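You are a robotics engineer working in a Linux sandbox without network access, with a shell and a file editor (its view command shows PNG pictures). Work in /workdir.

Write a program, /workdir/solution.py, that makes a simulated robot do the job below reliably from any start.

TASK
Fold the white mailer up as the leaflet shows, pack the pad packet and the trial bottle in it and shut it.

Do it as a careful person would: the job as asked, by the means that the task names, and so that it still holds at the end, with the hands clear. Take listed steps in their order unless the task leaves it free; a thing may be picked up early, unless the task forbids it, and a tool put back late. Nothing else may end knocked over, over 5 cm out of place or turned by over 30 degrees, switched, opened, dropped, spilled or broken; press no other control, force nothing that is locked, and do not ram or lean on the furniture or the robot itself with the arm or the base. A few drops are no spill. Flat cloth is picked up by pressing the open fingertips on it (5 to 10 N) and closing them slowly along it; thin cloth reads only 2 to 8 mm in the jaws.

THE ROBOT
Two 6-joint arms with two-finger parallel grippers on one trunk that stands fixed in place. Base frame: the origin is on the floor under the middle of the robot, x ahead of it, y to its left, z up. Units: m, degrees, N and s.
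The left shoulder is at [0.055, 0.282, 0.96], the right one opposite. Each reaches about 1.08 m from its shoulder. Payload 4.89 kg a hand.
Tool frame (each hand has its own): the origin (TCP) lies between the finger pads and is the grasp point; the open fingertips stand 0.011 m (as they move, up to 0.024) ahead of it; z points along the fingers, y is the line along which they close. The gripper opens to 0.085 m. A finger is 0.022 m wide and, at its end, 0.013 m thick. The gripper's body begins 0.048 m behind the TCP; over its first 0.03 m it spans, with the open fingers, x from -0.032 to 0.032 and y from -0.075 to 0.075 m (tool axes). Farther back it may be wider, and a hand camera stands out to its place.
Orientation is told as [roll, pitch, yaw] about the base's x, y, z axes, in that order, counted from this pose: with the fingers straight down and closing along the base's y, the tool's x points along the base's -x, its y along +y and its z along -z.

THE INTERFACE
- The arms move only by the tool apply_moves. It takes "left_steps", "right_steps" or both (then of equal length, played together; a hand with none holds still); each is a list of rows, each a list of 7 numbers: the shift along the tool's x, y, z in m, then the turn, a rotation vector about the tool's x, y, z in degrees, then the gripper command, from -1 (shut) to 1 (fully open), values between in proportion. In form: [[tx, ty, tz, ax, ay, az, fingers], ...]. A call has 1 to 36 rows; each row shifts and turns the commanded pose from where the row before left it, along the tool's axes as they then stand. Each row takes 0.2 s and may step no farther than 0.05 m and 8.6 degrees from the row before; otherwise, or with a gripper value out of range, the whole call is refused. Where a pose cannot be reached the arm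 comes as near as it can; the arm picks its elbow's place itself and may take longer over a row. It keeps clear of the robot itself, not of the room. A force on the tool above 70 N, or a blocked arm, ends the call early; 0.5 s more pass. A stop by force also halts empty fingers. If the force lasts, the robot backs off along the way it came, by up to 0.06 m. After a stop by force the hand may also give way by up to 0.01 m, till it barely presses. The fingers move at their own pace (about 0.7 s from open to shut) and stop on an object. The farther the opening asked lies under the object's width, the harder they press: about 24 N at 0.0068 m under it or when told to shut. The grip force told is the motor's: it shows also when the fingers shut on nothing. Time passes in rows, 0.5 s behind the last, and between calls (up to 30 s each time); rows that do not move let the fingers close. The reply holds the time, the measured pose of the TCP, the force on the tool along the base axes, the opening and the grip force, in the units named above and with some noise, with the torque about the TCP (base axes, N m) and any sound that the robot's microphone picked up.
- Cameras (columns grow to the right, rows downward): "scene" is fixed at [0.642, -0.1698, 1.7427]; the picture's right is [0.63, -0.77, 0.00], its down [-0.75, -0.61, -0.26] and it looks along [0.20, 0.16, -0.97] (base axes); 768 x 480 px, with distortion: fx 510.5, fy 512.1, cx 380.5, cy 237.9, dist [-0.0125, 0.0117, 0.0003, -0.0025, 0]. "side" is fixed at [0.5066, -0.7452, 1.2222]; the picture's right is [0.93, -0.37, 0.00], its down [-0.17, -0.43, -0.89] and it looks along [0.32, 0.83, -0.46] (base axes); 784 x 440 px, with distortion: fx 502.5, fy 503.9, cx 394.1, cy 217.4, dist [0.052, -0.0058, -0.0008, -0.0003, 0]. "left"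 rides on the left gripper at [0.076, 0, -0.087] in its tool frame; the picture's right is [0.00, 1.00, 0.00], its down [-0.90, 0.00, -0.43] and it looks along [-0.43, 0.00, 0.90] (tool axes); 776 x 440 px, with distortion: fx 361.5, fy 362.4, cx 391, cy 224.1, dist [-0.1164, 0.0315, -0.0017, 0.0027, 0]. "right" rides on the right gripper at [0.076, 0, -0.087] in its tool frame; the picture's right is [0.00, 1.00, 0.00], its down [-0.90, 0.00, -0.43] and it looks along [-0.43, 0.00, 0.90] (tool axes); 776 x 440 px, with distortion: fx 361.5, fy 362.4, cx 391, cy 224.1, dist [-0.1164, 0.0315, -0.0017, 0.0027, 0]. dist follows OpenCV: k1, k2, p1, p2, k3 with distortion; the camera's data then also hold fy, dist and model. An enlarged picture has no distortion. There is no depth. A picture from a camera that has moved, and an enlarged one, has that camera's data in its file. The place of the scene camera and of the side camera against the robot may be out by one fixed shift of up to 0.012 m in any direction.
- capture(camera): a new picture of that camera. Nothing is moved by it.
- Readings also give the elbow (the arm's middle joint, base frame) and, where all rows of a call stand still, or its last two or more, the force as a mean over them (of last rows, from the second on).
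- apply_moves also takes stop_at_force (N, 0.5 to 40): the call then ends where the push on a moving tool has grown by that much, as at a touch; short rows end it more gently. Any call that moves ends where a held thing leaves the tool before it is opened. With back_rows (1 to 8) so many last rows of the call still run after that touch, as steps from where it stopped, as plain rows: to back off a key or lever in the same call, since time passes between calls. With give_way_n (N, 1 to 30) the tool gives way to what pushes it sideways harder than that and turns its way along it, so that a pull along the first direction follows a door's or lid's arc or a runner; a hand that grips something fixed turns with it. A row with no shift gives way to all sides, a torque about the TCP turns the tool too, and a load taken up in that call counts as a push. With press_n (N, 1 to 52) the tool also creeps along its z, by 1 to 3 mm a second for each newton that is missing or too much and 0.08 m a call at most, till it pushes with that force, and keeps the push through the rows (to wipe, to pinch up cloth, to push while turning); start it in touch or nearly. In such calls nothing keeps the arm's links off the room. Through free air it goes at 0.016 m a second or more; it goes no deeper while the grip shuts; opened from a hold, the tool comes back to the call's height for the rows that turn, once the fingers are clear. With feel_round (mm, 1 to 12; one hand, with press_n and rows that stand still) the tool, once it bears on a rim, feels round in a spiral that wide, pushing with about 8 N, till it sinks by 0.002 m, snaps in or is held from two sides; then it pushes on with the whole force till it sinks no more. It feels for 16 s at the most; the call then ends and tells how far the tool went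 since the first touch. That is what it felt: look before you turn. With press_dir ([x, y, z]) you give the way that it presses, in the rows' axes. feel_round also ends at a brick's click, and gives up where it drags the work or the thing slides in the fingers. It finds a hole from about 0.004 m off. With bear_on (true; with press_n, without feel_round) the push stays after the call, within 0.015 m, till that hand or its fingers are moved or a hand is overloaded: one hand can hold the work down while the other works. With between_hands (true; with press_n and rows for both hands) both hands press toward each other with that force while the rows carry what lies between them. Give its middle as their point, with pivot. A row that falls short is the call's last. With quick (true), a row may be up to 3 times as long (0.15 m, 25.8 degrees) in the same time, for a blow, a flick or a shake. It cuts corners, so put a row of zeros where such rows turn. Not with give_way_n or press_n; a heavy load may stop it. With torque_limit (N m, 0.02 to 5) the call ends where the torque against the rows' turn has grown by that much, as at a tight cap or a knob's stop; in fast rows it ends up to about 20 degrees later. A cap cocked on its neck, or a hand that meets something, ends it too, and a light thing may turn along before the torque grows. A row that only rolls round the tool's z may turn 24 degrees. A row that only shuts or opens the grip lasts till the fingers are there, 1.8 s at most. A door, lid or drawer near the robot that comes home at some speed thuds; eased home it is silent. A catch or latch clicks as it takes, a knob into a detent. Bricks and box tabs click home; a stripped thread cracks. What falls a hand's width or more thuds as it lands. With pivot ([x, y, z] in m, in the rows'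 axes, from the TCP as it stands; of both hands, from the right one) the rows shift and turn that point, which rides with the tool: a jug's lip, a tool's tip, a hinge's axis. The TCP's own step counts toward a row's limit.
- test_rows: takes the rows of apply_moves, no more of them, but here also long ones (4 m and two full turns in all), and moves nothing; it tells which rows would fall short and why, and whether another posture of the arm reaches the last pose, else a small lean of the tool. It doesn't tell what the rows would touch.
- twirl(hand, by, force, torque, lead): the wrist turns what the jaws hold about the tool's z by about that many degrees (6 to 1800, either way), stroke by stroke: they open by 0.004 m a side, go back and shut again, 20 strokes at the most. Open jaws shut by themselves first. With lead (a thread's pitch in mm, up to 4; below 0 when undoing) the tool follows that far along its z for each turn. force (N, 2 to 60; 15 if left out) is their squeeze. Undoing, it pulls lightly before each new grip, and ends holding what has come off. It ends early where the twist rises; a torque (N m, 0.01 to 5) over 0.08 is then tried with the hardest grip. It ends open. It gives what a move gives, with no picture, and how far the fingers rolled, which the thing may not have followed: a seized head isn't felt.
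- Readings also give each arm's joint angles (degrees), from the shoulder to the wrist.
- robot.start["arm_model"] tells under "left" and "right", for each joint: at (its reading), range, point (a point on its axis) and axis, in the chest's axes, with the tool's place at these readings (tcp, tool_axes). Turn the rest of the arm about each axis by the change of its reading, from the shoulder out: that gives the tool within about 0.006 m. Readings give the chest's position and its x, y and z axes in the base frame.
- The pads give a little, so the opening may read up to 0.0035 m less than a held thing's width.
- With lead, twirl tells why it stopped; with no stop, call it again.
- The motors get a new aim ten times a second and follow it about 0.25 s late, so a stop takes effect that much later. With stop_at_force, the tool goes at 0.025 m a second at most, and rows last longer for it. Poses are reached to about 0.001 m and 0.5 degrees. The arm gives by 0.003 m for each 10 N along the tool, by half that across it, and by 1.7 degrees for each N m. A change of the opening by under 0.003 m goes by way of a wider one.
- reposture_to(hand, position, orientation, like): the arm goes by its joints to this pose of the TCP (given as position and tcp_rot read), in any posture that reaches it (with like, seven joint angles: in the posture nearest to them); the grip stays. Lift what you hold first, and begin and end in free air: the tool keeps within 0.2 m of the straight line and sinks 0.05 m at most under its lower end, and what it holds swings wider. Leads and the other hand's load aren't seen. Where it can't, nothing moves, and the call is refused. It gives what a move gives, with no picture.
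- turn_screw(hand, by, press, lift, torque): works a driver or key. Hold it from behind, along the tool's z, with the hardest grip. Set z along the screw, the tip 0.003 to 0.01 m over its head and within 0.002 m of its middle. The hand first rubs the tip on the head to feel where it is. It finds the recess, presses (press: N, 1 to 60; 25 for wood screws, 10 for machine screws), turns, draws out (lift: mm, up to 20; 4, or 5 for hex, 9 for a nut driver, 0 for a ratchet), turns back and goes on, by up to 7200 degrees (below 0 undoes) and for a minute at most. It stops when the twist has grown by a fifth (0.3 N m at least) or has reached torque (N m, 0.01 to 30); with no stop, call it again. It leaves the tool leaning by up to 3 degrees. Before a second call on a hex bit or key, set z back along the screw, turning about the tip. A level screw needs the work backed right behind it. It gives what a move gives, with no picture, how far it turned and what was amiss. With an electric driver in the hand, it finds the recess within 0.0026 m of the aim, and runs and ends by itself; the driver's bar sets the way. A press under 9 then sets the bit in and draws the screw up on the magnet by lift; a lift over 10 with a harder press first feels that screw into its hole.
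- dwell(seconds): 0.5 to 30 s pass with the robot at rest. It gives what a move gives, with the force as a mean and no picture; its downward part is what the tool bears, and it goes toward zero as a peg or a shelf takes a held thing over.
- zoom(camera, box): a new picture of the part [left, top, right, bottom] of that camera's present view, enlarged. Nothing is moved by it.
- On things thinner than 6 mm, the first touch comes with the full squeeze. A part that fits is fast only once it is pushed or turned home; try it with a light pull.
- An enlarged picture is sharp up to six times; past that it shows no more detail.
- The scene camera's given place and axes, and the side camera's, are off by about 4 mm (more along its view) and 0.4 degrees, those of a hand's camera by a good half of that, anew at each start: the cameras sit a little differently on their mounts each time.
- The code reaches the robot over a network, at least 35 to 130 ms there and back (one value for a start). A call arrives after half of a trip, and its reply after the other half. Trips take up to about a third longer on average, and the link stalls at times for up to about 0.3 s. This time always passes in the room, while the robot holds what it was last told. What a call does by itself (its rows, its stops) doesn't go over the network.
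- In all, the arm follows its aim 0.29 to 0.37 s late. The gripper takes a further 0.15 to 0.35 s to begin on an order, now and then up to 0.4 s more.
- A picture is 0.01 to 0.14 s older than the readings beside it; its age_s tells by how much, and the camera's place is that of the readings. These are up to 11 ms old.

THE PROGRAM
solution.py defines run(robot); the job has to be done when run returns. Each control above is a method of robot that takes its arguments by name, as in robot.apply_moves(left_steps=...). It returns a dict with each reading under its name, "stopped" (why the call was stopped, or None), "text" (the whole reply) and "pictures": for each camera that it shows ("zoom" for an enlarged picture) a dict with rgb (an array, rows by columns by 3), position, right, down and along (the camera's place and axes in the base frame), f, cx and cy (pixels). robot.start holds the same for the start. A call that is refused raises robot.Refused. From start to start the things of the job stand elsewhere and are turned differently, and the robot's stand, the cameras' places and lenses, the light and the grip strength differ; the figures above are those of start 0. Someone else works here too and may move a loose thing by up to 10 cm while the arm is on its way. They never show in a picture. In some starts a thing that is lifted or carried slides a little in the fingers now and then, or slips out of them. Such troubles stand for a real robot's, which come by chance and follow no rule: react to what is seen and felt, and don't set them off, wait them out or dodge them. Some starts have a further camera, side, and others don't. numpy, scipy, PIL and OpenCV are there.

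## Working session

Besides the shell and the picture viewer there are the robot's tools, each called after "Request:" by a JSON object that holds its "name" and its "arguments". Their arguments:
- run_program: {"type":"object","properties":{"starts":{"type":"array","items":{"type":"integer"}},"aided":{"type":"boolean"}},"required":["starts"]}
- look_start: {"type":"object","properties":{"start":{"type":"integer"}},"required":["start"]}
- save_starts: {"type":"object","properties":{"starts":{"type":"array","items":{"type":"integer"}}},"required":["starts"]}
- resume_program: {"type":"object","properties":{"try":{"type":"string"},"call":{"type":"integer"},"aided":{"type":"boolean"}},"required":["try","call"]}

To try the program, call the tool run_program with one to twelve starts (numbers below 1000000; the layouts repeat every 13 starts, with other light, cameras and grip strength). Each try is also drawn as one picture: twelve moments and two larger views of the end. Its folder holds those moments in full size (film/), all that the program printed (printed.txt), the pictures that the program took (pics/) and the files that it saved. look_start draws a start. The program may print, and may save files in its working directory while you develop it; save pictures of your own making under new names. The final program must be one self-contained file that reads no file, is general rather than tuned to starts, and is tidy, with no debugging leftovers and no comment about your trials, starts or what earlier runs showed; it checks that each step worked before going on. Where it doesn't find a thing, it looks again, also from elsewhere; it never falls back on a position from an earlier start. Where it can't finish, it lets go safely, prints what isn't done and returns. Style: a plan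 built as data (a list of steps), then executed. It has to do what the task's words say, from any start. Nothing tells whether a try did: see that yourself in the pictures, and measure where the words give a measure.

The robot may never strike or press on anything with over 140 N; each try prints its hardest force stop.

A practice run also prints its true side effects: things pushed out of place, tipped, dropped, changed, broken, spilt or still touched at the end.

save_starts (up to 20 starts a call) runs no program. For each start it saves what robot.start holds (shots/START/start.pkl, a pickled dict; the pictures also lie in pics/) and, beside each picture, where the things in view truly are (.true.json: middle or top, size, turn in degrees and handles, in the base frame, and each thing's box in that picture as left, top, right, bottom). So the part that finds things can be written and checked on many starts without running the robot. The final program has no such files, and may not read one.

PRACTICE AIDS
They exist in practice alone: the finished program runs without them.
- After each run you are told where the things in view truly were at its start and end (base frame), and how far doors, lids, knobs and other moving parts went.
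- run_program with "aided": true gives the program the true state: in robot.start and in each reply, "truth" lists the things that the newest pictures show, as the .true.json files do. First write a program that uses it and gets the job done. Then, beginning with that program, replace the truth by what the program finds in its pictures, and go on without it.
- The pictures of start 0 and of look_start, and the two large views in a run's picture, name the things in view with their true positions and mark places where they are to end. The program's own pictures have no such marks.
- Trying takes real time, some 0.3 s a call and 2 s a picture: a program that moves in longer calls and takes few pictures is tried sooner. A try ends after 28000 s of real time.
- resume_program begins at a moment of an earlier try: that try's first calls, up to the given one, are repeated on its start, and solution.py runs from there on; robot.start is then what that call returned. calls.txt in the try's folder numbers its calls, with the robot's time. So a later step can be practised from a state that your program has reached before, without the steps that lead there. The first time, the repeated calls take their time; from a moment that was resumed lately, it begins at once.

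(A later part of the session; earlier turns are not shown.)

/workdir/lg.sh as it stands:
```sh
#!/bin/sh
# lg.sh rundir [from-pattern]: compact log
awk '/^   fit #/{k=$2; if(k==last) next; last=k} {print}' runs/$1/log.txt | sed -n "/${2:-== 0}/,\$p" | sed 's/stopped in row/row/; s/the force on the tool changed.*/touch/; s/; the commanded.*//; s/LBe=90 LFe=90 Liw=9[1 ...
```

Request:
{"name": "run_program", "arguments": {"starts": [5,107,114,116,131,133,136,140], "aided": true}}

```text
start 5: the program ran to its end; ended at 677 s after 389 calls; force stops 0; side effects: none; picture: runs/061_start5/film.png
truly, at the start (base frame, m): white mailer middle [0.802, -0.09, 0.741], turned 42.0 degrees; pad packet middle [0.775, 0.238, 0.749], turned -36.0 degrees; white mailer inside top [0.799, -0.087, 0.742], turned 42.0 degrees; trial bottle middle [0.985, -0.239, 0.75], turned -35.0 degrees; white mailer tuck flap middle [0.635, 0.098, 0.741], turned to -0.0 degrees (shut 90.0, open 0.0); white mailer right lid wing middle [0.764, 0.105, 0.741], turned to 0.0 degrees (shut 90.0, open 0.0); white mailer lid middle [0.689, 0.037, 0.741], turned to -0.0 degrees (shut 90.0, open 0.0); white mailer left inner wall middle [0.663, -0.213, 0.741], turned to -0.0 degrees (shut 90.0, open 0.0); white mailer left wall top middle [0.688, -0.191, 0.741], turned to -0.0 degrees (shut 90.0, open 0.0); white mailer left front ear middle [0.778, -0.223, 0.741], turned to -0.0 degrees (shut 90.0, open 0.0); white mailer right back ear middle [0.826, 0.044, 0.741], turned to 0.0 degrees (shut 90.0, open 0.0); white mailer left outer wall middle [0.714, -0.168, 0.741], turned to -0.0 degrees (shut 90.0, open 0.0); white mailer left lid wing middle [0.613, -0.03, 0.741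], turned to 0.0 degrees (shut 90.0, open 0.0); white mailer back wall middle [0.745, -0.026, 0.741], turned to -0.0 degrees (shut 90.0, open 0.0); white mailer left back ear middle [0.666, -0.098, 0.741], turned to 0.0 degrees (shut 90.0, open 0.0)
truly, at the end (base frame, m): white mailer middle [0.732, -0.001, 0.741], turned -93.0 degrees; pad packet middle [0.737, 0.032, 0.751], turned -2.0 degrees; white mailer inside top [0.736, -0.001, 0.742], turned -93.0 degrees; trial bottle middle [0.731, -0.039, 0.752], turned -3.0 degrees
truly, parts that move: white mailer tuck flap turns from 90 (shut) to 0 (open) degrees: -0 at the start, -0 to 117.8 on the way, 89.2 at the end; white mailer right lid wing turns from 90 (shut) to 0 (open) degrees: 0 at the start, 0 to 172 on the way, 89.1 at the end; white mailer lid turns from 90 (shut) to 0 (open) degrees: -0 at the start, -1.2 to 92.2 on the way, 90.4 at the end; white mailer left inner wall turns from 90 (shut) to 0 (open) degrees: -0 at the start, -0 to 106.9 on the way, 90.7 at the end; white mailer left wall top turns from 90 (shut) to 0 (open) degrees: -0 at the start, -0.1 to 103.3 on the way, 89 at the end; white mailer left front ear turns from 90 (shut) to 0 (open) degrees: -0 at the start, -0 to 169.4 on the way, 89.5 at the end; white mailer right back ear turns from 90 (shut) to 0 (open) degrees: 0 at the start, -6.1 to 161.8 on the way, 89.5 at the end; white mailer left outer wall turns from 90 (shut) to 0 (open) degrees: -0 at the start, -0.1 to 90.4 on the way, 89.6 at the end
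END LBe=90 LFe=90 Liw=91 Llidwg=89 Low=90 Lwt=89 RBe=90 RFe= []

start 107: the program ran to its end; ended at 668 s after 377 calls; force stops 0; side effects: none; picture: runs/061_start107/film.png
truly, at the start (base frame, m): white mailer middle [0.757, -0.059, 0.741], turned -69.0 degrees; pad packet middle [0.81, 0.25, 0.749], turned -168.0 degrees; white mailer inside top [0.76, -0.057, 0.742], turned -69.0 degrees; trial bottle middle [0.771, -0.324, 0.75], turned -167.0 degrees; white mailer left inner wall middle [0.691, 0.115, 0.741], turned to 0.0 degrees (shut 90.0, open 0.0); white mailer right front ear middle [0.716, -0.189, 0.741], turned to -0.0 degrees (shut 90.0, open 0.0); white mailer left wall top middle [0.703, 0.084, 0.741], turned to 0.0 degrees (shut 90.0, open 0.0); white mailer right inner wall middle [0.823, -0.233, 0.741], turned to 0.0 degrees (shut 90.0, open 0.0); white mailer right wall top middle [0.811, -0.201, 0.741], turned to 0.0 degrees (shut 90.0, open 0.0); white mailer right outer wall middle [0.798, -0.169, 0.741], turned to -0.0 degrees (shut 90.0, open 0.0); white mailer left outer wall middle [0.715, 0.052, 0.741], turned to -0.0 degrees (shut 90.0, open 0.0); white mailer left back ear middle [0.797, 0.071, 0.741], turned to 0.0 degrees (shut 90.0, open 0.0); white mailer front wall middle [0.677, -0.089, 0.741], turned to 0.0 degrees (shut 90.0, open 0.0); white mailer left front ear middle [0.64, 0.012, 0.741], turned to -0.0 degrees (shut 90.0, open 0.0); white mailer left lid wing middle [0.88, 0.097, 0.741], turned to 0.0 degrees (shut 90.0, open 0.0); white mailer right back ear middle [0.873, -0.129, 0.741], turned to 0.0 degrees (shut 90.0, open 0.0)
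truly, at the end (base frame, m): white mailer middle [0.681, 0.008, 0.741], turned -92.0 degrees; pad packet middle [0.681, 0.042, 0.751], turned 178.0 degrees; white mailer inside top [0.685, 0.007, 0.742], turned -92.0 degrees; trial bottle middle [0.681, -0.029, 0.752], turned 176.0 degrees
truly, parts that move: white mailer left inner wall turns from 90 (shut) to 0 (open) degrees: 0 at the start, 0 to 107.6 on the way, 91.3 at the end; white mailer right front ear turns from 90 (shut) to 0 (open) degrees: -0 at the start, -0 to 160.8 on the way, 89.5 at the end; white mailer left wall top turns from 90 (shut) to 0 (open) degrees: 0 at the start, 0 to 104 on the way, 88.3 at the end; white mailer right inner wall turns from 90 (shut) to 0 (open) degrees: 0 at the start, 0 to 105 on the way, 91 at the end; white mailer right wall top turns from 90 (shut) to 0 (open) degrees: 0 at the start, 0 to 103.9 on the way, 88.4 at the end; white mailer right outer wall turns from 90 (shut) to 0 (open) degrees: -0 at the start, -3.5 to 90.4 on the way, 89.6 at the end; white mailer left outer wall turns from 90 (shut) to 0 (open) degrees: -0 at the start, -0 to 90.4 on the way, 89.6 at the end; white mailer left back ear turns from 90 (shut) to 0 (open) degrees: 0 at the start, 0 to 160 on the way, 89.5 at the end
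END LBe=90 LFe=90 Liw=91 Llidwg=89 Low=90 Lwt=88 RBe=90 RFe= []

start 114: the program ran to its end; ended at 635 s after 350 calls; force stops 0; side effects: none; picture: runs/061_start114/film.png
truly, at the start (base frame, m): white mailer middle [0.854, -0.094, 0.741], turned 80.0 degrees; pad packet middle [0.965, 0.397, 0.749], turned 87.0 degrees; white mailer inside top [0.85, -0.094, 0.742], turned 80.0 degrees; trial bottle middle [0.8, -0.43, 0.75], turned 179.0 degrees; white mailer left inner wall middle [0.823, -0.278, 0.741], turned to 0.0 degrees (shut 90.0, open 0.0); white mailer left wall top middle [0.828, -0.245, 0.741], turned to 0.0 degrees (shut 90.0, open 0.0); white mailer left back ear middle [0.753, -0.186, 0.741], turned to 0.0 degrees (shut 90.0, open 0.0); white mailer left lid wing middle [0.669, -0.166, 0.741], turned to 0.0 degrees (shut 90.0, open 0.0); white mailer left outer wall middle [0.834, -0.211, 0.741], turned to -0.0 degrees (shut 90.0, open 0.0); white mailer left front ear middle [0.919, -0.214, 0.741], turned to -0.0 degrees (shut 90.0, open 0.0); white mailer back wall middle [0.77, -0.08, 0.741], turned to -0.0 degrees (shut 90.0, open 0.0); white mailer lid middle [0.687, -0.066, 0.741], turned to -0.0 degrees (shut 90.0, open 0.0); white mailer tuck flap middle [0.607, -0.052, 0.741], turned to -0.0 degrees (shut 90.0, open 0.0); white mailer front wall middle [0.938, -0.109, 0.741], turned to 0.0 degrees (shut 90.0, open 0.0)
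truly, at the end (base frame, m): white mailer middle [0.786, -0.001, 0.741], turned -92.0 degrees; pad packet middle [0.788, 0.03, 0.751], turned -2.0 degrees; white mailer inside top [0.79, -0.001, 0.742], turned -92.0 degrees; trial bottle middle [0.787, -0.042, 0.752], turned 177.0 degrees; white mailer left lid wing middle [0.79, 0.077, 0.833], turned to 87.5 degrees (shut 90.0, open 0.0); white mailer right lid wing middle [0.785, -0.08, 0.833], turned to 87.6 degrees (shut 90.0, open 0.0); white mailer left wall top middle [0.789, 0.083, 0.805], turned to 87.7 degrees (shut 90.0, open 0.0); white mailer right wall top middle [0.784, -0.085, 0.805], turned to 88.5 degrees (shut 90.0, open 0.0); white mailer tuck flap middle [0.748, 0.0, 0.886], turned to 58.4 degrees (shut 90.0, open 0.0); white mailer lid middle [0.807, -0.002, 0.847], turned to 35.7 degrees (shut 90.0, open 0.0); white mailer left outer wall middle [0.789, 0.085, 0.773], turned to 89.6 degrees (shut 90.0, open 0.0); white mailer right outer wall middle [0.783, -0.087, 0.773], turned to 89.6 degrees (shut 90.0, open 0.0); white mailer left inner wall middle [0.789, 0.08, 0.774], turned to 92.1 degrees (shut 90.0, open 0.0); white mailer right inner wall middle [0.784, -0.082, 0.774], turned to 90.9 degrees (shut 90.0, open 0.0); white mailer right front ear middle [0.753, -0.084, 0.772], turned to 89.5 degrees (shut 90.0, open 0.0); white mailer left front ear middle [0.758, 0.083, 0.772], turned to 89.5 degrees (shut 90.0, open 0.0)
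truly, parts that move: white mailer left inner wall turns from 90 (shut) to 0 (open) degrees: 0 at the start, -0.1 to 106 on the way, 92.1 at the end; white mailer left wall top turns from 90 (shut) to 0 (open) degrees: 0 at the start, 0 to 104.1 on the way, 87.7 at the end; white mailer left back ear turns from 90 (shut) to 0 (open) degrees: 0 at the start, 0 to 161.2 on the way, 89.5 at the end; white mailer left lid wing turns from 90 (shut) to 0 (open) degrees: 0 at the start, 0 to 109 on the way, 87.5 at the end; white mailer left outer wall turns from 90 (shut) to 0 (open) degrees: -0 at the start, -0 to 90.4 on the way, 89.6 at the end; white mailer left front ear turns from 90 (shut) to 0 (open) degrees: -0 at the start, -0 to 163.2 on the way, 89.5 at the end; white mailer back wall turns from 90 (shut) to 0 (open) degrees: -0 at the start, -0.1 to 145.3 on the way, 90.9 at the end; white mailer lid turns from 90 (shut) to 0 (open) degrees: -0 at the start, -0.5 to 62.1 on the way, 35.7 at the end
LFe=90 Liw=92 Llidwg=88 Low=90 Lwt=88 lid=36 RFe=90 Riw=91 R ['FAILED RuntimeError(\'UNREACH left row 7 [902.3 155.1 874.1] [ -3.   84.1   2.   53.8  43.9 -96.6] e=0.053\') [(\'tuck_flap\', \'arms.move("left", behind.b']

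start 116: the program ran to its end; ended at 651 s after 376 calls; force stops 0; side effects: none; picture: runs/061_start116/film.png
truly, at the start (base frame, m): white mailer middle [0.801, -0.044, 0.741], turned -2.0 degrees; pad packet middle [0.707, 0.445, 0.749], turned 67.0 degrees; white mailer inside top [0.801, -0.04, 0.742], turned -2.0 degrees; trial bottle middle [0.753, -0.217, 0.75], turned -82.0 degrees; white mailer left front ear middle [0.691, -0.123, 0.741], turned to -0.0 degrees (shut 90.0, open 0.0); white mailer tuck flap middle [0.811, 0.207, 0.741], turned to -0.0 degrees (shut 90.0, open 0.0); white mailer front wall middle [0.797, -0.129, 0.741], turned to 0.0 degrees (shut 90.0, open 0.0); white mailer left lid wing middle [0.707, 0.131, 0.741], turned to 0.0 degrees (shut 90.0, open 0.0); white mailer left wall top middle [0.649, -0.038, 0.741], turned to -0.0 degrees (shut 90.0, open 0.0); white mailer left outer wall middle [0.683, -0.039, 0.741], turned to -0.0 degrees (shut 90.0, open 0.0); white mailer left inner wall middle [0.615, -0.036, 0.741], turned to -0.0 degrees (shut 90.0, open 0.0); white mailer lid middle [0.808, 0.126, 0.741], turned to -0.0 degrees (shut 90.0, open 0.0); white mailer right front ear middle [0.904, -0.132, 0.741], turned to -0.0 degrees (shut 90.0, open 0.0); white mailer left back ear middle [0.698, 0.044, 0.741], turned to 0.0 degrees (shut 90.0, open 0.0); white mailer right lid wing middle [0.909, 0.122, 0.741], turned to 0.0 degrees (shut 90.0, open 0.0); white mailer back wall middle [0.804, 0.041, 0.741], turned to -0.0 degrees (shut 90.0, open 0.0)
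truly, at the end (base frame, m): white mailer middle [0.68, 0.0, 0.741], turned -90.0 degrees; pad packet middle [0.683, 0.036, 0.751], turned 0.0 degrees; white mailer inside top [0.684, 0.0, 0.742], turned -90.0 degrees; trial bottle middle [0.683, -0.039, 0.752], turned 0.0 degrees
truly, parts that move: white mailer left front ear turns from 90 (shut) to 0 (open) degrees: -0 at the start, -0 to 163.4 on the way, 89.5 at the end; white mailer tuck flap turns from 90 (shut) to 0 (open) degrees: -0 at the start, -0 to 120.1 on the way, 89.6 at the end; white mailer front wall turns from 90 (shut) to 0 (open) degrees: 0 at the start, -70.6 to 91.7 on the way, 88.8 at the end; white mailer left lid wing turns from 90 (shut) to 0 (open) degrees: 0 at the start, 0 to 105.4 on the way, 88.7 at the end; white mailer left wall top turns from 90 (shut) to 0 (open) degrees: -0 at the start, -0 to 103.5 on the way, 88.5 at the end; white mailer left outer wall turns from 90 (shut) to 0 (open) degrees: -0 at the start, -0 to 90.4 on the way, 89.6 at the end; white mailer left inner wall turns from 90 (shut) to 0 (open) degrees: -0 at the start, -0 to 106.4 on the way, 91.2 at the end; white mailer lid turns from 90 (shut) to 0 (open) degrees: -0 at the start, -0.5 to 91.1 on the way, 90.1 at the end
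END LBe=90 LFe=90 Liw=91 Llidwg=89 Low=90 Lwt=88 RBe=90 RFe= []

start 131: the program ran to its end; ended at 721 s after 399 calls; force stops 0; side effects: none; picture: runs/061_start131/film.png
truly, at the start (base frame, m): white mailer middle [0.768, -0.103, 0.741], turned -130.0 degrees; pad packet middle [0.708, 0.136, 0.749], turned 163.0 degrees; white mailer inside top [0.771, -0.106, 0.742], turned -130.0 degrees; trial bottle middle [0.752, -0.415, 0.75], turned -88.0 degrees; white mailer right inner wall middle [0.648, -0.246, 0.741], turned to 0.0 degrees (shut 90.0, open 0.0); white mailer front wall middle [0.702, -0.049, 0.741], turned to 0.0 degrees (shut 90.0, open 0.0); white mailer right wall top middle [0.67, -0.22, 0.741], turned to 0.0 degrees (shut 90.0, open 0.0); white mailer right back ear middle [0.763, -0.239, 0.741], turned to 0.0 degrees (shut 90.0, open 0.0); white mailer left front ear middle [0.772, 0.033, 0.741], turned to -0.0 degrees (shut 90.0, open 0.0); white mailer right lid wing middle [0.833, -0.291, 0.741], turned to 0.0 degrees (shut 90.0, open 0.0); white mailer right outer wall middle [0.692, -0.194, 0.741], turned to -0.0 degrees (shut 90.0, open 0.0); white mailer right front ear middle [0.635, -0.131, 0.741], turned to -0.0 degrees (shut 90.0, open 0.0)
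truly, at the end (base frame, m): white mailer middle [0.683, -0.011, 0.741], turned -93.0 degrees; pad packet middle [0.686, 0.023, 0.751], turned 177.0 degrees; white mailer inside top [0.687, -0.012, 0.742], turned -93.0 degrees; trial bottle middle [0.683, -0.052, 0.752], turned -4.0 degrees
truly, parts that move: white mailer right inner wall turns from 90 (shut) to 0 (open) degrees: 0 at the start, 0 to 105.7 on the way, 92.1 at the end; white mailer front wall turns from 90 (shut) to 0 (open) degrees: 0 at the start, -56.1 to 89 on the way, 87.8 at the end; white mailer right wall top turns from 90 (shut) to 0 (open) degrees: 0 at the start, 0 to 95.7 on the way, 87.3 at the end; white mailer right back ear turns from 90 (shut) to 0 (open) degrees: 0 at the start, -0.7 to 159.9 on the way, 89.5 at the end; white mailer left front ear turns from 90 (shut) to 0 (open) degrees: -0 at the start, -0 to 171.3 on the way, 89.5 at the end; white mailer right lid wing turns from 90 (shut) to 0 (open) degrees: 0 at the start, -1 to 172 on the way, 89.1 at the end; white mailer right outer wall turns from 90 (shut) to 0 (open) degrees: -0 at the start, -2.9 to 90.6 on the way, 89.6 at the end; white mailer right front ear turns from 90 (shut) to 0 (open) degrees: -0 at the start, -0 to 172 on the way, 89.5 at the end
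END LBe=90 LFe=90 Liw=92 Llidwg=89 Low=90 Lwt=88 RBe=90 RFe= []

start 133: the program ran to its end; ended at 667 s after 378 calls; force stops 0; side effects: none; picture: runs/061_start133/film.png
truly, at the start (base frame, m): white mailer middle [0.757, -0.059, 0.741], turned -69.0 degrees; pad packet middle [0.81, 0.25, 0.749], turned -168.0 degrees; white mailer inside top [0.76, -0.057, 0.742], turned -69.0 degrees; trial bottle middle [0.771, -0.324, 0.75], turned -167.0 degrees; white mailer right front ear middle [0.716, -0.189, 0.741], turned to -0.0 degrees (shut 90.0, open 0.0); white mailer right inner wall middle [0.823, -0.233, 0.741], turned to 0.0 degrees (shut 90.0, open 0.0); white mailer right wall top middle [0.811, -0.201, 0.741], turned to 0.0 degrees (shut 90.0, open 0.0); white mailer right outer wall middle [0.798, -0.169, 0.741], turned to -0.0 degrees (shut 90.0, open 0.0)
truly, at the end (base frame, m): white mailer middle [0.68, -0.005, 0.741], turned -89.0 degrees; pad packet middle [0.682, 0.028, 0.751], turned -178.0 degrees; white mailer inside top [0.684, -0.005, 0.742], turned -89.0 degrees; trial bottle middle [0.682, -0.045, 0.752], turned 179.0 degrees
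truly, parts that move: white mailer right front ear turns from 90 (shut) to 0 (open) degrees: -0 at the start, -0 to 165.1 on the way, 89.5 at the end; white mailer right inner wall turns from 90 (shut) to 0 (open) degrees: 0 at the start, 0 to 106.4 on the way, 90.7 at the end; white mailer right wall top turns from 90 (shut) to 0 (open) degrees: 0 at the start, 0 to 103.8 on the way, 88.7 at the end; white mailer right outer wall turns from 90 (shut) to 0 (open) degrees: -0 at the start, -3.6 to 90.4 on the way, 89.6 at the end; white mailer left inner wall turns from 90 (shut) to 0 (open) degrees: 0 at the start, 0 to 103.7 on the way, 90.5 at the end; white mailer front wall turns from 90 (shut) to 0 (open) degrees: 0 at the start, -70.1 to 90.1 on the way, 88.8 at the end; white mailer left wall top turns from 90 (shut) to 0 (open) degrees: 0 at the start, 0 to 103.7 on the way, 89.1 at the end; white mailer left outer wall turns from 90 (shut) to 0 (open) degrees: -0 at the start, -0 to 90.4 on the way, 89.6 at the end
END LBe=90 LFe=90 Liw=90 Llidwg=89 Low=90 Lwt=89 RBe=90 RFe= []

start 136: the program ran to its end; ended at 655 s after 378 calls; force stops 0; side effects: none; picture: runs/061_start136/film.png
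truly, at the start (base frame, m): white mailer middle [0.787, 0.079, 0.741], turned -67.0 degrees; pad packet middle [0.725, 0.424, 0.749], turned 166.0 degrees; white mailer inside top [0.791, 0.08, 0.742], turned -67.0 degrees; trial bottle middle [0.794, -0.194, 0.75], turned -30.0 degrees; white mailer right front ear middle [0.753, -0.053, 0.741], turned to -0.0 degrees (shut 90.0, open 0.0); white mailer left inner wall middle [0.714, 0.25, 0.741], turned to 0.0 degrees (shut 90.0, open 0.0); white mailer front wall middle [0.709, 0.045, 0.741], turned to 0.0 degrees (shut 90.0, open 0.0); white mailer left wall top middle [0.727, 0.219, 0.741], turned to 0.0 degrees (shut 90.0, open 0.0); white mailer left front ear middle [0.668, 0.144, 0.741], turned to -0.0 degrees (shut 90.0, open 0.0); white mailer left outer wall middle [0.741, 0.187, 0.741], turned to -0.0 degrees (shut 90.0, open 0.0); white mailer right outer wall middle [0.834, -0.03, 0.741], turned to -0.0 degrees (shut 90.0, open 0.0); white mailer right wall top middle [0.847, -0.061, 0.741], turned to 0.0 degrees (shut 90.0, open 0.0); white mailer right inner wall middle [0.861, -0.092, 0.741], turned to 0.0 degrees (shut 90.0, open 0.0); white mailer left back ear middle [0.822, 0.21, 0.741], turned to 0.0 degrees (shut 90.0, open 0.0)
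truly, at the end (base frame, m): white mailer middle [0.684, 0.007, 0.741], turned -91.0 degrees; pad packet middle [0.686, 0.042, 0.751], turned 179.0 degrees; white mailer inside top [0.688, 0.007, 0.742], turned -91.0 degrees; trial bottle middle [0.684, -0.031, 0.752], turned 0.0 degrees
truly, parts that move: white mailer right front ear turns from 90 (shut) to 0 (open) degrees: -0 at the start, -0 to 162.7 on the way, 89.5 at the end; white mailer left inner wall turns from 90 (shut) to 0 (open) degrees: 0 at the start, 0 to 105.2 on the way, 90.4 at the end; white mailer front wall turns from 90 (shut) to 0 (open) degrees: 0 at the start, -69.8 to 89.8 on the way, 89.2 at the end; white mailer left wall top turns from 90 (shut) to 0 (open) degrees: 0 at the start, 0 to 102.1 on the way, 89.2 at the end; white mailer left front ear turns from 90 (shut) to 0 (open) degrees: -0 at the start, -0 to 161.4 on the way, 89.5 at the end; white mailer left outer wall turns from 90 (shut) to 0 (open) degrees: -0 at the start, -0 to 90.4 on the way, 89.6 at the end; white mailer right outer wall turns from 90 (shut) to 0 (open) degrees: -0 at the start, -3.2 to 90.4 on the way, 89.6 at the end; white mailer right wall top turns from 90 (shut) to 0 (open) degrees: 0 at the start, 0 to 104 on the way, 88.5 at the end
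END LBe=90 LFe=90 Liw=90 Llidwg=89 Low=90 Lwt=89 RBe=90 RFe= []

start 140: the program ran to its end; ended at 649 s after 347 calls; force stops 0; side effects: none; picture: runs/061_start140/film.png
truly, at the start (base frame, m): white mailer middle [0.854, -0.095, 0.741], turned 80.0 degrees; pad packet middle [0.965, 0.397, 0.749], turned 86.0 degrees; white mailer inside top [0.85, -0.094, 0.742], turned 80.0 degrees; trial bottle middle [0.8, -0.43, 0.75], turned 179.0 degrees; white mailer right lid wing middle [0.703, 0.034, 0.741], turned to 0.0 degrees (shut 90.0, open 0.0); white mailer left lid wing middle [0.669, -0.166, 0.741], turned to 0.0 degrees (shut 90.0, open 0.0); white mailer right back ear middle [0.79, 0.025, 0.741], turned to -0.0 degrees (shut 90.0, open 0.0); white mailer right inner wall middle [0.886, 0.089, 0.741], turned to 0.0 degrees (shut 90.0, open 0.0); white mailer left back ear middle [0.753, -0.186, 0.741], turned to 0.0 degrees (shut 90.0, open 0.0); white mailer right wall top middle [0.88, 0.055, 0.741], turned to 0.0 degrees (shut 90.0, open 0.0); white mailer left inner wall middle [0.822, -0.278, 0.741], turned to 0.0 degrees (shut 90.0, open 0.0); white mailer left wall top middle [0.828, -0.245, 0.741], turned to 0.0 degrees (shut 90.0, open 0.0); white mailer tuck flap middle [0.607, -0.052, 0.741], turned to -0.0 degrees (shut 90.0, open 0.0); white mailer right outer wall middle [0.874, 0.022, 0.741], turned to -0.0 degrees (shut 90.0, open 0.0); white mailer lid middle [0.687, -0.066, 0.741], turned to -0.0 degrees (shut 90.0, open 0.0); white mailer left outer wall middle [0.834, -0.211, 0.741], turned to -0.0 degrees (shut 90.0, open 0.0)
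truly, at the end (base frame, m): white mailer middle [0.783, -0.002, 0.741], turned -92.0 degrees; pad packet middle [0.788, 0.031, 0.751], turned -1.0 degrees; white mailer inside top [0.787, -0.002, 0.742], turned -92.0 degrees; trial bottle middle [0.782, -0.038, 0.752], turned 177.0 degrees; white mailer left lid wing middle [0.79, 0.077, 0.836], turned to 87.2 degrees (shut 90.0, open 0.0); white mailer right lid wing middle [0.785, -0.08, 0.836], turned to 87.1 degrees (shut 90.0, open 0.0); white mailer tuck flap middle [0.749, -0.001, 0.89], turned to 60.2 degrees (shut 90.0, open 0.0); white mailer left wall top middle [0.786, 0.082, 0.805], turned to 88.0 degrees (shut 90.0, open 0.0); white mailer right wall top middle [0.78, -0.085, 0.805], turned to 87.8 degrees (shut 90.0, open 0.0); white mailer lid middle [0.807, -0.002, 0.848], turned to 34.2 degrees (shut 90.0, open 0.0); white mailer left outer wall middle [0.786, 0.084, 0.773], turned to 89.6 degrees (shut 90.0, open 0.0); white mailer right outer wall middle [0.78, -0.088, 0.773], turned to 89.6 degrees (shut 90.0, open 0.0); white mailer left inner wall middle [0.786, 0.079, 0.774], turned to 91.7 degrees (shut 90.0, open 0.0); white mailer right inner wall middle [0.781, -0.082, 0.774], turned to 91.5 degrees (shut 90.0, open 0.0); white mailer left front ear middle [0.755, 0.083, 0.772], turned to 89.5 degrees (shut 90.0, open 0.0); white mailer left back ear middle [0.816, 0.081, 0.771], turned to 89.5 degrees (shut 90.0, open 0.0)
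truly, parts that move: white mailer right lid wing turns from 90 (shut) to 0 (open) degrees: 0 at the start, 0 to 172 on the way, 87.1 at the end; white mailer left lid wing turns from 90 (shut) to 0 (open) degrees: 0 at the start, 0 to 105.1 on the way, 87.2 at the end; white mailer right back ear turns from 90 (shut) to 0 (open) degrees: -0 at the start, -4.2 to 163.7 on the way, 89.5 at the end; white mailer right inner wall turns from 90 (shut) to 0 (open) degrees: 0 at the start, 0 to 105.6 on the way, 91.5 at the end; white mailer left back ear turns from 90 (shut) to 0 (open) degrees: 0 at the start, 0 to 160.7 on the way, 89.5 at the end; white mailer right wall top turns from 90 (shut) to 0 (open) degrees: 0 at the start, 0 to 104 on the way, 87.8 at the end; white mailer left inner wall turns from 90 (shut) to 0 (open) degrees: 0 at the start, -0.2 to 104 on the way, 91.7 at the end; white mailer left wall top turns from 90 (shut) to 0 (open) degrees: 0 at the start, 0 to 103.6 on the way, 88 at the end
LBe=90 LFe=90 Liw=92 Llidwg=87 Low=90 Lwt=88 lid=34 Riw=92 R ['FAILED RuntimeError(\'UNREACH left row 7 [899.  155.1 874.3] [ -3.   81.7   2.   56.4  43.9 -96.6] e=0.007\') [(\'tuck_flap\', \'arms.move("left", behind.b']
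```

```bash
cd /workdir; python3 sum.py 61; for s in 5 107 131; do echo "--- $s"; ./lg.sh 061_start$s '== 29' 190 | sed -e 's/L[BF]e=[0-9]* //g; s/R[BF]e=[0-9]* //g; s/[LR][io]w=[0-9]* //g; s/[LR]wt=[0-9]* //g' | head -34; done
```

```text
start107 looks 120021110211120033120120000011110 5:F16,F15,F16 16:touch 17:touch 23:left
start114 looks 120051110211120033120120000011000 9:q0.34[1 1 0] 13:q0.53[4 0 0] 16:touch 17:touch 23:left 27:F14 29:FAILED RuntimeError('UNREACH left row 7 [902.3 155.1 874.1] [ -3.   84.1   2.   53.8  43.9
start116 looks 120041110211120033120120000011110 4:F13,F14 5:F16,F18,F15 17:touch
start131 looks 120021110211130033120120000011110 2:touch 3:touch 17:touch
start133 looks 120021110211120033120120000011110 2:touch 3:touch 4:F14 5:F18,F16,F20 16:touch 17:touch
start136 looks 120031110211120033120120000011110 3:F22,left,touch 5:F15,F17,F19 17:touch 27:F14
start140 looks 120051110211120033120120000011000 5:F15,F15 16:touch 17:touch 29:FAILED RuntimeError('UNREACH left row 7 [899.  155.1 874.3] [ -3.   81.7   2.   56.4  43.9
start5 looks 120041110211120033120120000011110 5:F16,F16 16:touch 17:touch 27:F15
--- 5
== 29 tuck the flap in  call 341 t=620.7 real=1120 w 0.1 85.5
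  .343 L808 ('l', array([ 0.,  0., -0.]), 85.3) ('r', array([-1.,  0.,  0.]), 85.5) [ 0.9 -0.8  0.9] 1.2 0 Llidwg=88 lid=37 Rlidwg=88 
   fit #346 q=0.79 [734.4  -0.5 740.1 -92.7] {'lid': 38, 'flap': 57} err [ 0.6 -0.6 -0.7] tilt 0 | Llidwg=88 lid=37 Rlidwg=88 tuck=58
  .348 L1354 ('l', array([ 1., -1.,  0.]), 0.0) [-0.6  0.6  0.9] 0.7 0 Bw=89 Fw=88 Llidwg=88 lid=37 Rlidwg=88 tuck=58
  .350 L1355 ('l', array([-1., -1.,  0.]), 0.0) [-0.5 -0.4  0.9] 0.7 0 Bw=89 Fw=88 Llidwg=88 lid=37 Rlidwg=88 tuck=58
  .352 L1356 ('r', array([-0.,  1.,  1.]), 63.1) [-0.5 -0.4  0.9] 0.7 0 Bw=89 Fw=88 Llidwg=88 lid=37 Rlidwg=88 tuck=58
  .354 L1357 ('r', array([-1., -2.,  1.]), 33.3) [-1.5 -1.5  0.9] -0.3 0 Bw=89 Fw=88 Llidwg=88 lid=44 Rlidwg=88 tuck=117
  .356 L1359 ('r', array([-1., -1.,  2.]), 33.7) [-0.5 -0.4  0.9] -0.3 0 Bw=89 Fw=88 Llidwg=88 lid=64 Rlidwg=88 tuck=118
  .358 L1361 ('r', array([0., 1., 2.]), 68.7) [-1.5 -1.5  0.9] 0.7 0 Bw=89 Fw=88 Llidwg=88 lid=64 Rlidwg=89 tuck=103
  .360 L1362 ('l', array([0., 2., 0.]), 85.1) [-1.4 -2.5  0.9] 0.7 0 Bw=90 Fw=88 Llidwg=88 lid=64 Rlidwg=89 tuck=103
   share 0.02 right flap
== 30 press the lid shut  call 362 t=646.1 real=1162 w 85.1 67.9
  .364 L1376 ('r', array([ 0., -0., -0.]), 67.9) [-1.4 -2.5  0.9] 0.7 0 Bw=90 Fw=88 Llidwg=88 lid=64 Rlidwg=89 tuck=103
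  .366 L1377 ('r', array([ 0., -1.,  2.]), 67.9) [-0.4 -2.4  0.9] 0.7 0 Bw=90 Fw=88 Llidwg=89 lid=92 Rlidwg=89 tuck=87
  .368 L1378 ('r', array([0., 0., 0.]), 67.6) [-0.4 -2.4  0.9] 0.7 0 Fw=88 Llidwg=89 lid=92 Rlidwg=89 tuck=87
  .370 L808 ('l', array([-0., -0., -0.]), 85.1) ('r', array([-0.,  0., -1.]), 85.2) [-0.4 -2.4  0.9] 0.7 0 Llidwg=89 Rlidwg=89 
   fit #373 q=0.86 [732.5  -1.3 740.1 -91.8] {} err [1.3 0.6 0.2] tilt 0 | Llidwg=89 Rlidwg=89 Rwt=89
   share 0.00 left lid
   share 0.00 left flap
   share 0.00 left left wing
   share 0.00 right lid
   share 0.00 right flap
   share 0.00 right right wing
== 31 square the box up  call 374 t=656.2 real=1182 w 85.1 85.2
   fit #384 q=0.84 [731.6  -1.9 740.1 -93. ] {} err [ 0.9 -0.4  0. ] tilt 0 | Llidwg=89 Rlidwg=89 Rwt=89
   share 0.00 left lid
   share 0.00 left flap
   share 0.00 left left wing
   share 0.00 right lid
   share 0.00 right flap
   share 0.00 right right wing
== 32 take the hands away  call 385 t=673.5 real=1199 w 85.1 85.3
END Llidwg=89 Rlidwg=89 {'pad packet': array([-34.1,   3.7,  10.9]), 'trial bottle': array([37.1,  1.3, 11.9])}
--- 107
== 29 tuck the flap in  call 329 t=609.5 real=1098 w 0.1 85.3
  .331 L808 ('l', array([0., 1., 1.]), 85.0) ('r', array([ 1., -0.,  0.]), 85.3) [-1.   1.1  1. ] -0.3 0 Llidwg=87 lid=36 Rlidwg=88 tu
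   fit #334 q=0.80 [684.9   7.3 740.  -92.8] {'lid': 38, 'flap': 57} err [ 0.8 -1.1  0.2] tilt 0 | Llidwg=87 lid=36 Rlidwg=88 tuck=59
  .336 L1354 ('l', array([-1., -0.,  0.]), 0.0) [-0.8  1.1  1. ] -0.2 0 Bw=90 Fw=88 Llidwg=87 lid=36 Rlidwg=88 tuck=59
  .338 L1355 ('l', array([-1., -0., -1.]), 0.0) [-0.7 -0.9  1. ] 0.8 0 Bw=90 Fw=88 Llidwg=87 lid=36 Rlidwg=88 tuck=59
  .340 L1356 ('r', array([ 0., -0., -0.]), 63.1) [-0.7 -0.9  1. ] 0.8 0 Bw=90 Fw=88 Llidwg=87 lid=36 Rlidwg=88 tuck=59
  .342 L1357 ('r', array([ 1., -3.,  0.]), 33.1) [ 0.4 -1.9  1. ] -0.2 0 Bw=90 Fw=88 Llidwg=88 lid=43 Rlidwg=88 tuck=117
  .344 L1359 ('r', array([-1., -2.,  1.]), 33.8) [ 0.3 -0.9  1. ] -0.2 0 Bw=90 Fw=88 Llidwg=88 lid=64 Rlidwg=88 tuck=118
  .346 L1361 ('r', array([1., 0., 1.]), 68.3) [-0.6 -2.9  1. ] 0.8 0 Bw=90 Fw=88 Llidwg=88 lid=62 Rlidwg=89 tuck=104
  .348 L1362 ('l', array([ 1., -0.,  0.]), 85.3) [-0.5 -3.9  1. ] 0.8 0 Bw=90 Fw=88 Llidwg=88 lid=62 Rlidwg=89 tuck=104
   share 0.08 right flap
== 30 press the lid shut  call 350 t=636.1 real=1140 w 85.3 68.2
  .352 L1376 ('r', array([-0., -0.,  0.]), 68.2) [-0.5 -3.9  1. ] 0.8 0 Bw=90 Fw=88 Llidwg=88 lid=62 Rlidwg=89 tuck=104
  .354 L1377 ('r', array([-1., -0.,  1.]), 68.1) [-0.5 -3.9  1. ] 0.8 0 Bw=90 Fw=88 Llidwg=89 lid=92 Rlidwg=89 tuck=88
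  .356 L1378 ('r', array([-1., -0., -1.]), 67.8) [-0.5 -3.9  1. ] 0.8 0 Fw=88 Llidwg=89 lid=92 Rlidwg=89 tuck=88
  .358 L808 ('l', array([-0., -0., -0.]), 85.3) ('r', array([-0.,  0.,  0.]), 85.1) [-0.5 -3.9  1. ] 0.8 0 Llidwg=89 Rlidwg=89 
   fit #361 q=0.83 [681.7   6.8 740.  -91.8] {} err [1.1 0.7 0.2] tilt 0 | Llidwg=89 Rlidwg=89 Rwt=88
   share 0.00 left lid
   share 0.00 left flap
   share 0.00 left left wing
   share 0.00 right lid
   share 0.00 right flap
   share 0.00 right right wing
== 31 square the box up  call 362 t=646.6 real=1158 w 85.3 85.1
   fit #372 q=0.84 [680.1   6.7 740.  -92.3] {} err [ 1.3 -0.9 -0.3] tilt 0 | Llidwg=89 Rlidwg=89 Rwt=88
   share 0.00 left lid
   share 0.00 left flap
   share 0.00 left left wing
   share 0.00 right lid
   share 0.00 right flap
   share 0.00 right right wing
== 32 take the hands away  call 373 t=663.9 real=1179 w 85.3 85.2
END Llidwg=89 Rlidwg=89 {'pad packet': array([-35.3,  -0.5,  11. ]), 'trial bottle': array([35.7,  2.3, 12. ])}
--- 131
== 29 tuck the flap in  call 351 t=664.2 real=1195 w 0.2 85.1
  .353 L808 ('l', array([ 1.,  0., -0.]), 85.3) ('r', array([-1., -0., -0.]), 85.1) [ 1.9 -0.4  1.1] 1.0 0 Llidwg=88 lid=35 Rlidwg=88 
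   fit #356 q=0.62 [686.  -12.5 739.9 -93.3] {'lid': 38, 'flap': 54} err [ 0.6 -1.  -0.3] tilt 0 | Llidwg=88 lid=35 Rlidwg=88 tuck=56
  .358 L1354 ('l', array([-0.,  0.,  0.]), 0.0) [-0.6  1.   1.1] 0.3 0 Bw=91 Fw=86 Llidwg=88 lid=35 Rlidwg=88 tuck=56
  .360 L1355 ('l', array([-1.,  0., -1.]), 0.0) [-1.5 -0.1  1.1] 0.3 0 Bw=91 Fw=86 Llidwg=88 lid=35 Rlidwg=88 tuck=56
  .362 L1356 ('r', array([-1., -0., -0.]), 63.4) [-1.5 -0.1  1.1] 0.3 0 Bw=91 Fw=86 Llidwg=88 lid=35 Rlidwg=88 tuck=56
  .364 L1357 ('r', array([-0., -2.,  2.]), 33.8) [-1.5 -0.1  1.1] 0.3 0 Bw=91 Fw=86 Llidwg=88 lid=41 Rlidwg=88 tuck=117
  .366 L1359 ('r', array([-0., -2.,  1.]), 33.8) [-1.5 -0.1  1.1] 0.3 0 Bw=91 Fw=86 Llidwg=88 lid=62 Rlidwg=88 tuck=118
  .368 L1361 ('r', array([-1.,  1.,  2.]), 69.2) [-1.5 -1.1  1.1] 0.3 0 Bw=91 Fw=86 Llidwg=88 lid=62 Rlidwg=89 tuck=103
  .370 L1362 ('l', array([-0.,  0., -0.]), 84.6) [-1.4 -2.1  1.1] 1.3 0 Bw=91 Fw=86 Llidwg=88 lid=62 Rlidwg=89 tuck=102
   share 0.03 right flap
== 30 press the lid shut  call 372 t=689.8 real=1234 w 84.6 68.6
  .374 L1376 ('r', array([1., 0., 0.]), 68.6) [-1.4 -2.1  1.1] 1.3 0 Bw=91 Fw=86 Llidwg=88 lid=62 Rlidwg=89 tuck=102
  .376 L1377 ('r', array([ 0., -0.,  1.]), 68.9) [-1.4 -3.1  1.1] 1.3 0 Bw=91 Fw=86 Llidwg=89 lid=91 Rlidwg=89 tuck=89
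  .378 L1378 ('r', array([-2.,  1.,  0.]), 68.7) [-1.4 -3.1  1.1] 1.3 0 Fw=86 Llidwg=89 lid=91 Rlidwg=89 tuck=89
  .380 L808 ('l', array([0., 0., 0.]), 84.6) ('r', array([-0.,  1., -0.]), 85.6) [-1.4 -3.1  1.1] 1.3 0 Llidwg=89 Rlidwg=89 Rwt
   fit #383 q=0.76 [683.6 -12.5 739.9 -92.2] {} err [ 1.5  0.6 -0.2] tilt 0 | Llidwg=89 Rlidwg=89 Rwt=87
   share 0.00 left lid
   share 0.00 left flap
   share 0.00 left left wing
   share 0.00 right lid
   share 0.00 right flap
   share 0.00 right right wing
== 31 square the box up  call 384 t=699.9 real=1250 w 84.6 85.6
   fit #394 q=0.75 [683.7 -12.9 739.9 -93.4] {} err [ 1.9  0.8 -0.4] tilt 0 | Llidwg=89 Rlidwg=89 Rwt=87
   share 0.00 left lid
   share 0.00 left flap
   share 0.00 left left wing
   share 0.00 right lid
   share 0.00 right flap
   share 0.00 right right wing
== 32 take the hands away  call 395 t=717.4 real=1267 w 85.1 85.3
END Llidwg=89 Rlidwg=89 {'pad packet': array([-36. ,   0.1,  11.1]), 'trial bottle': array([39.1,  1.6, 12.1])}
```

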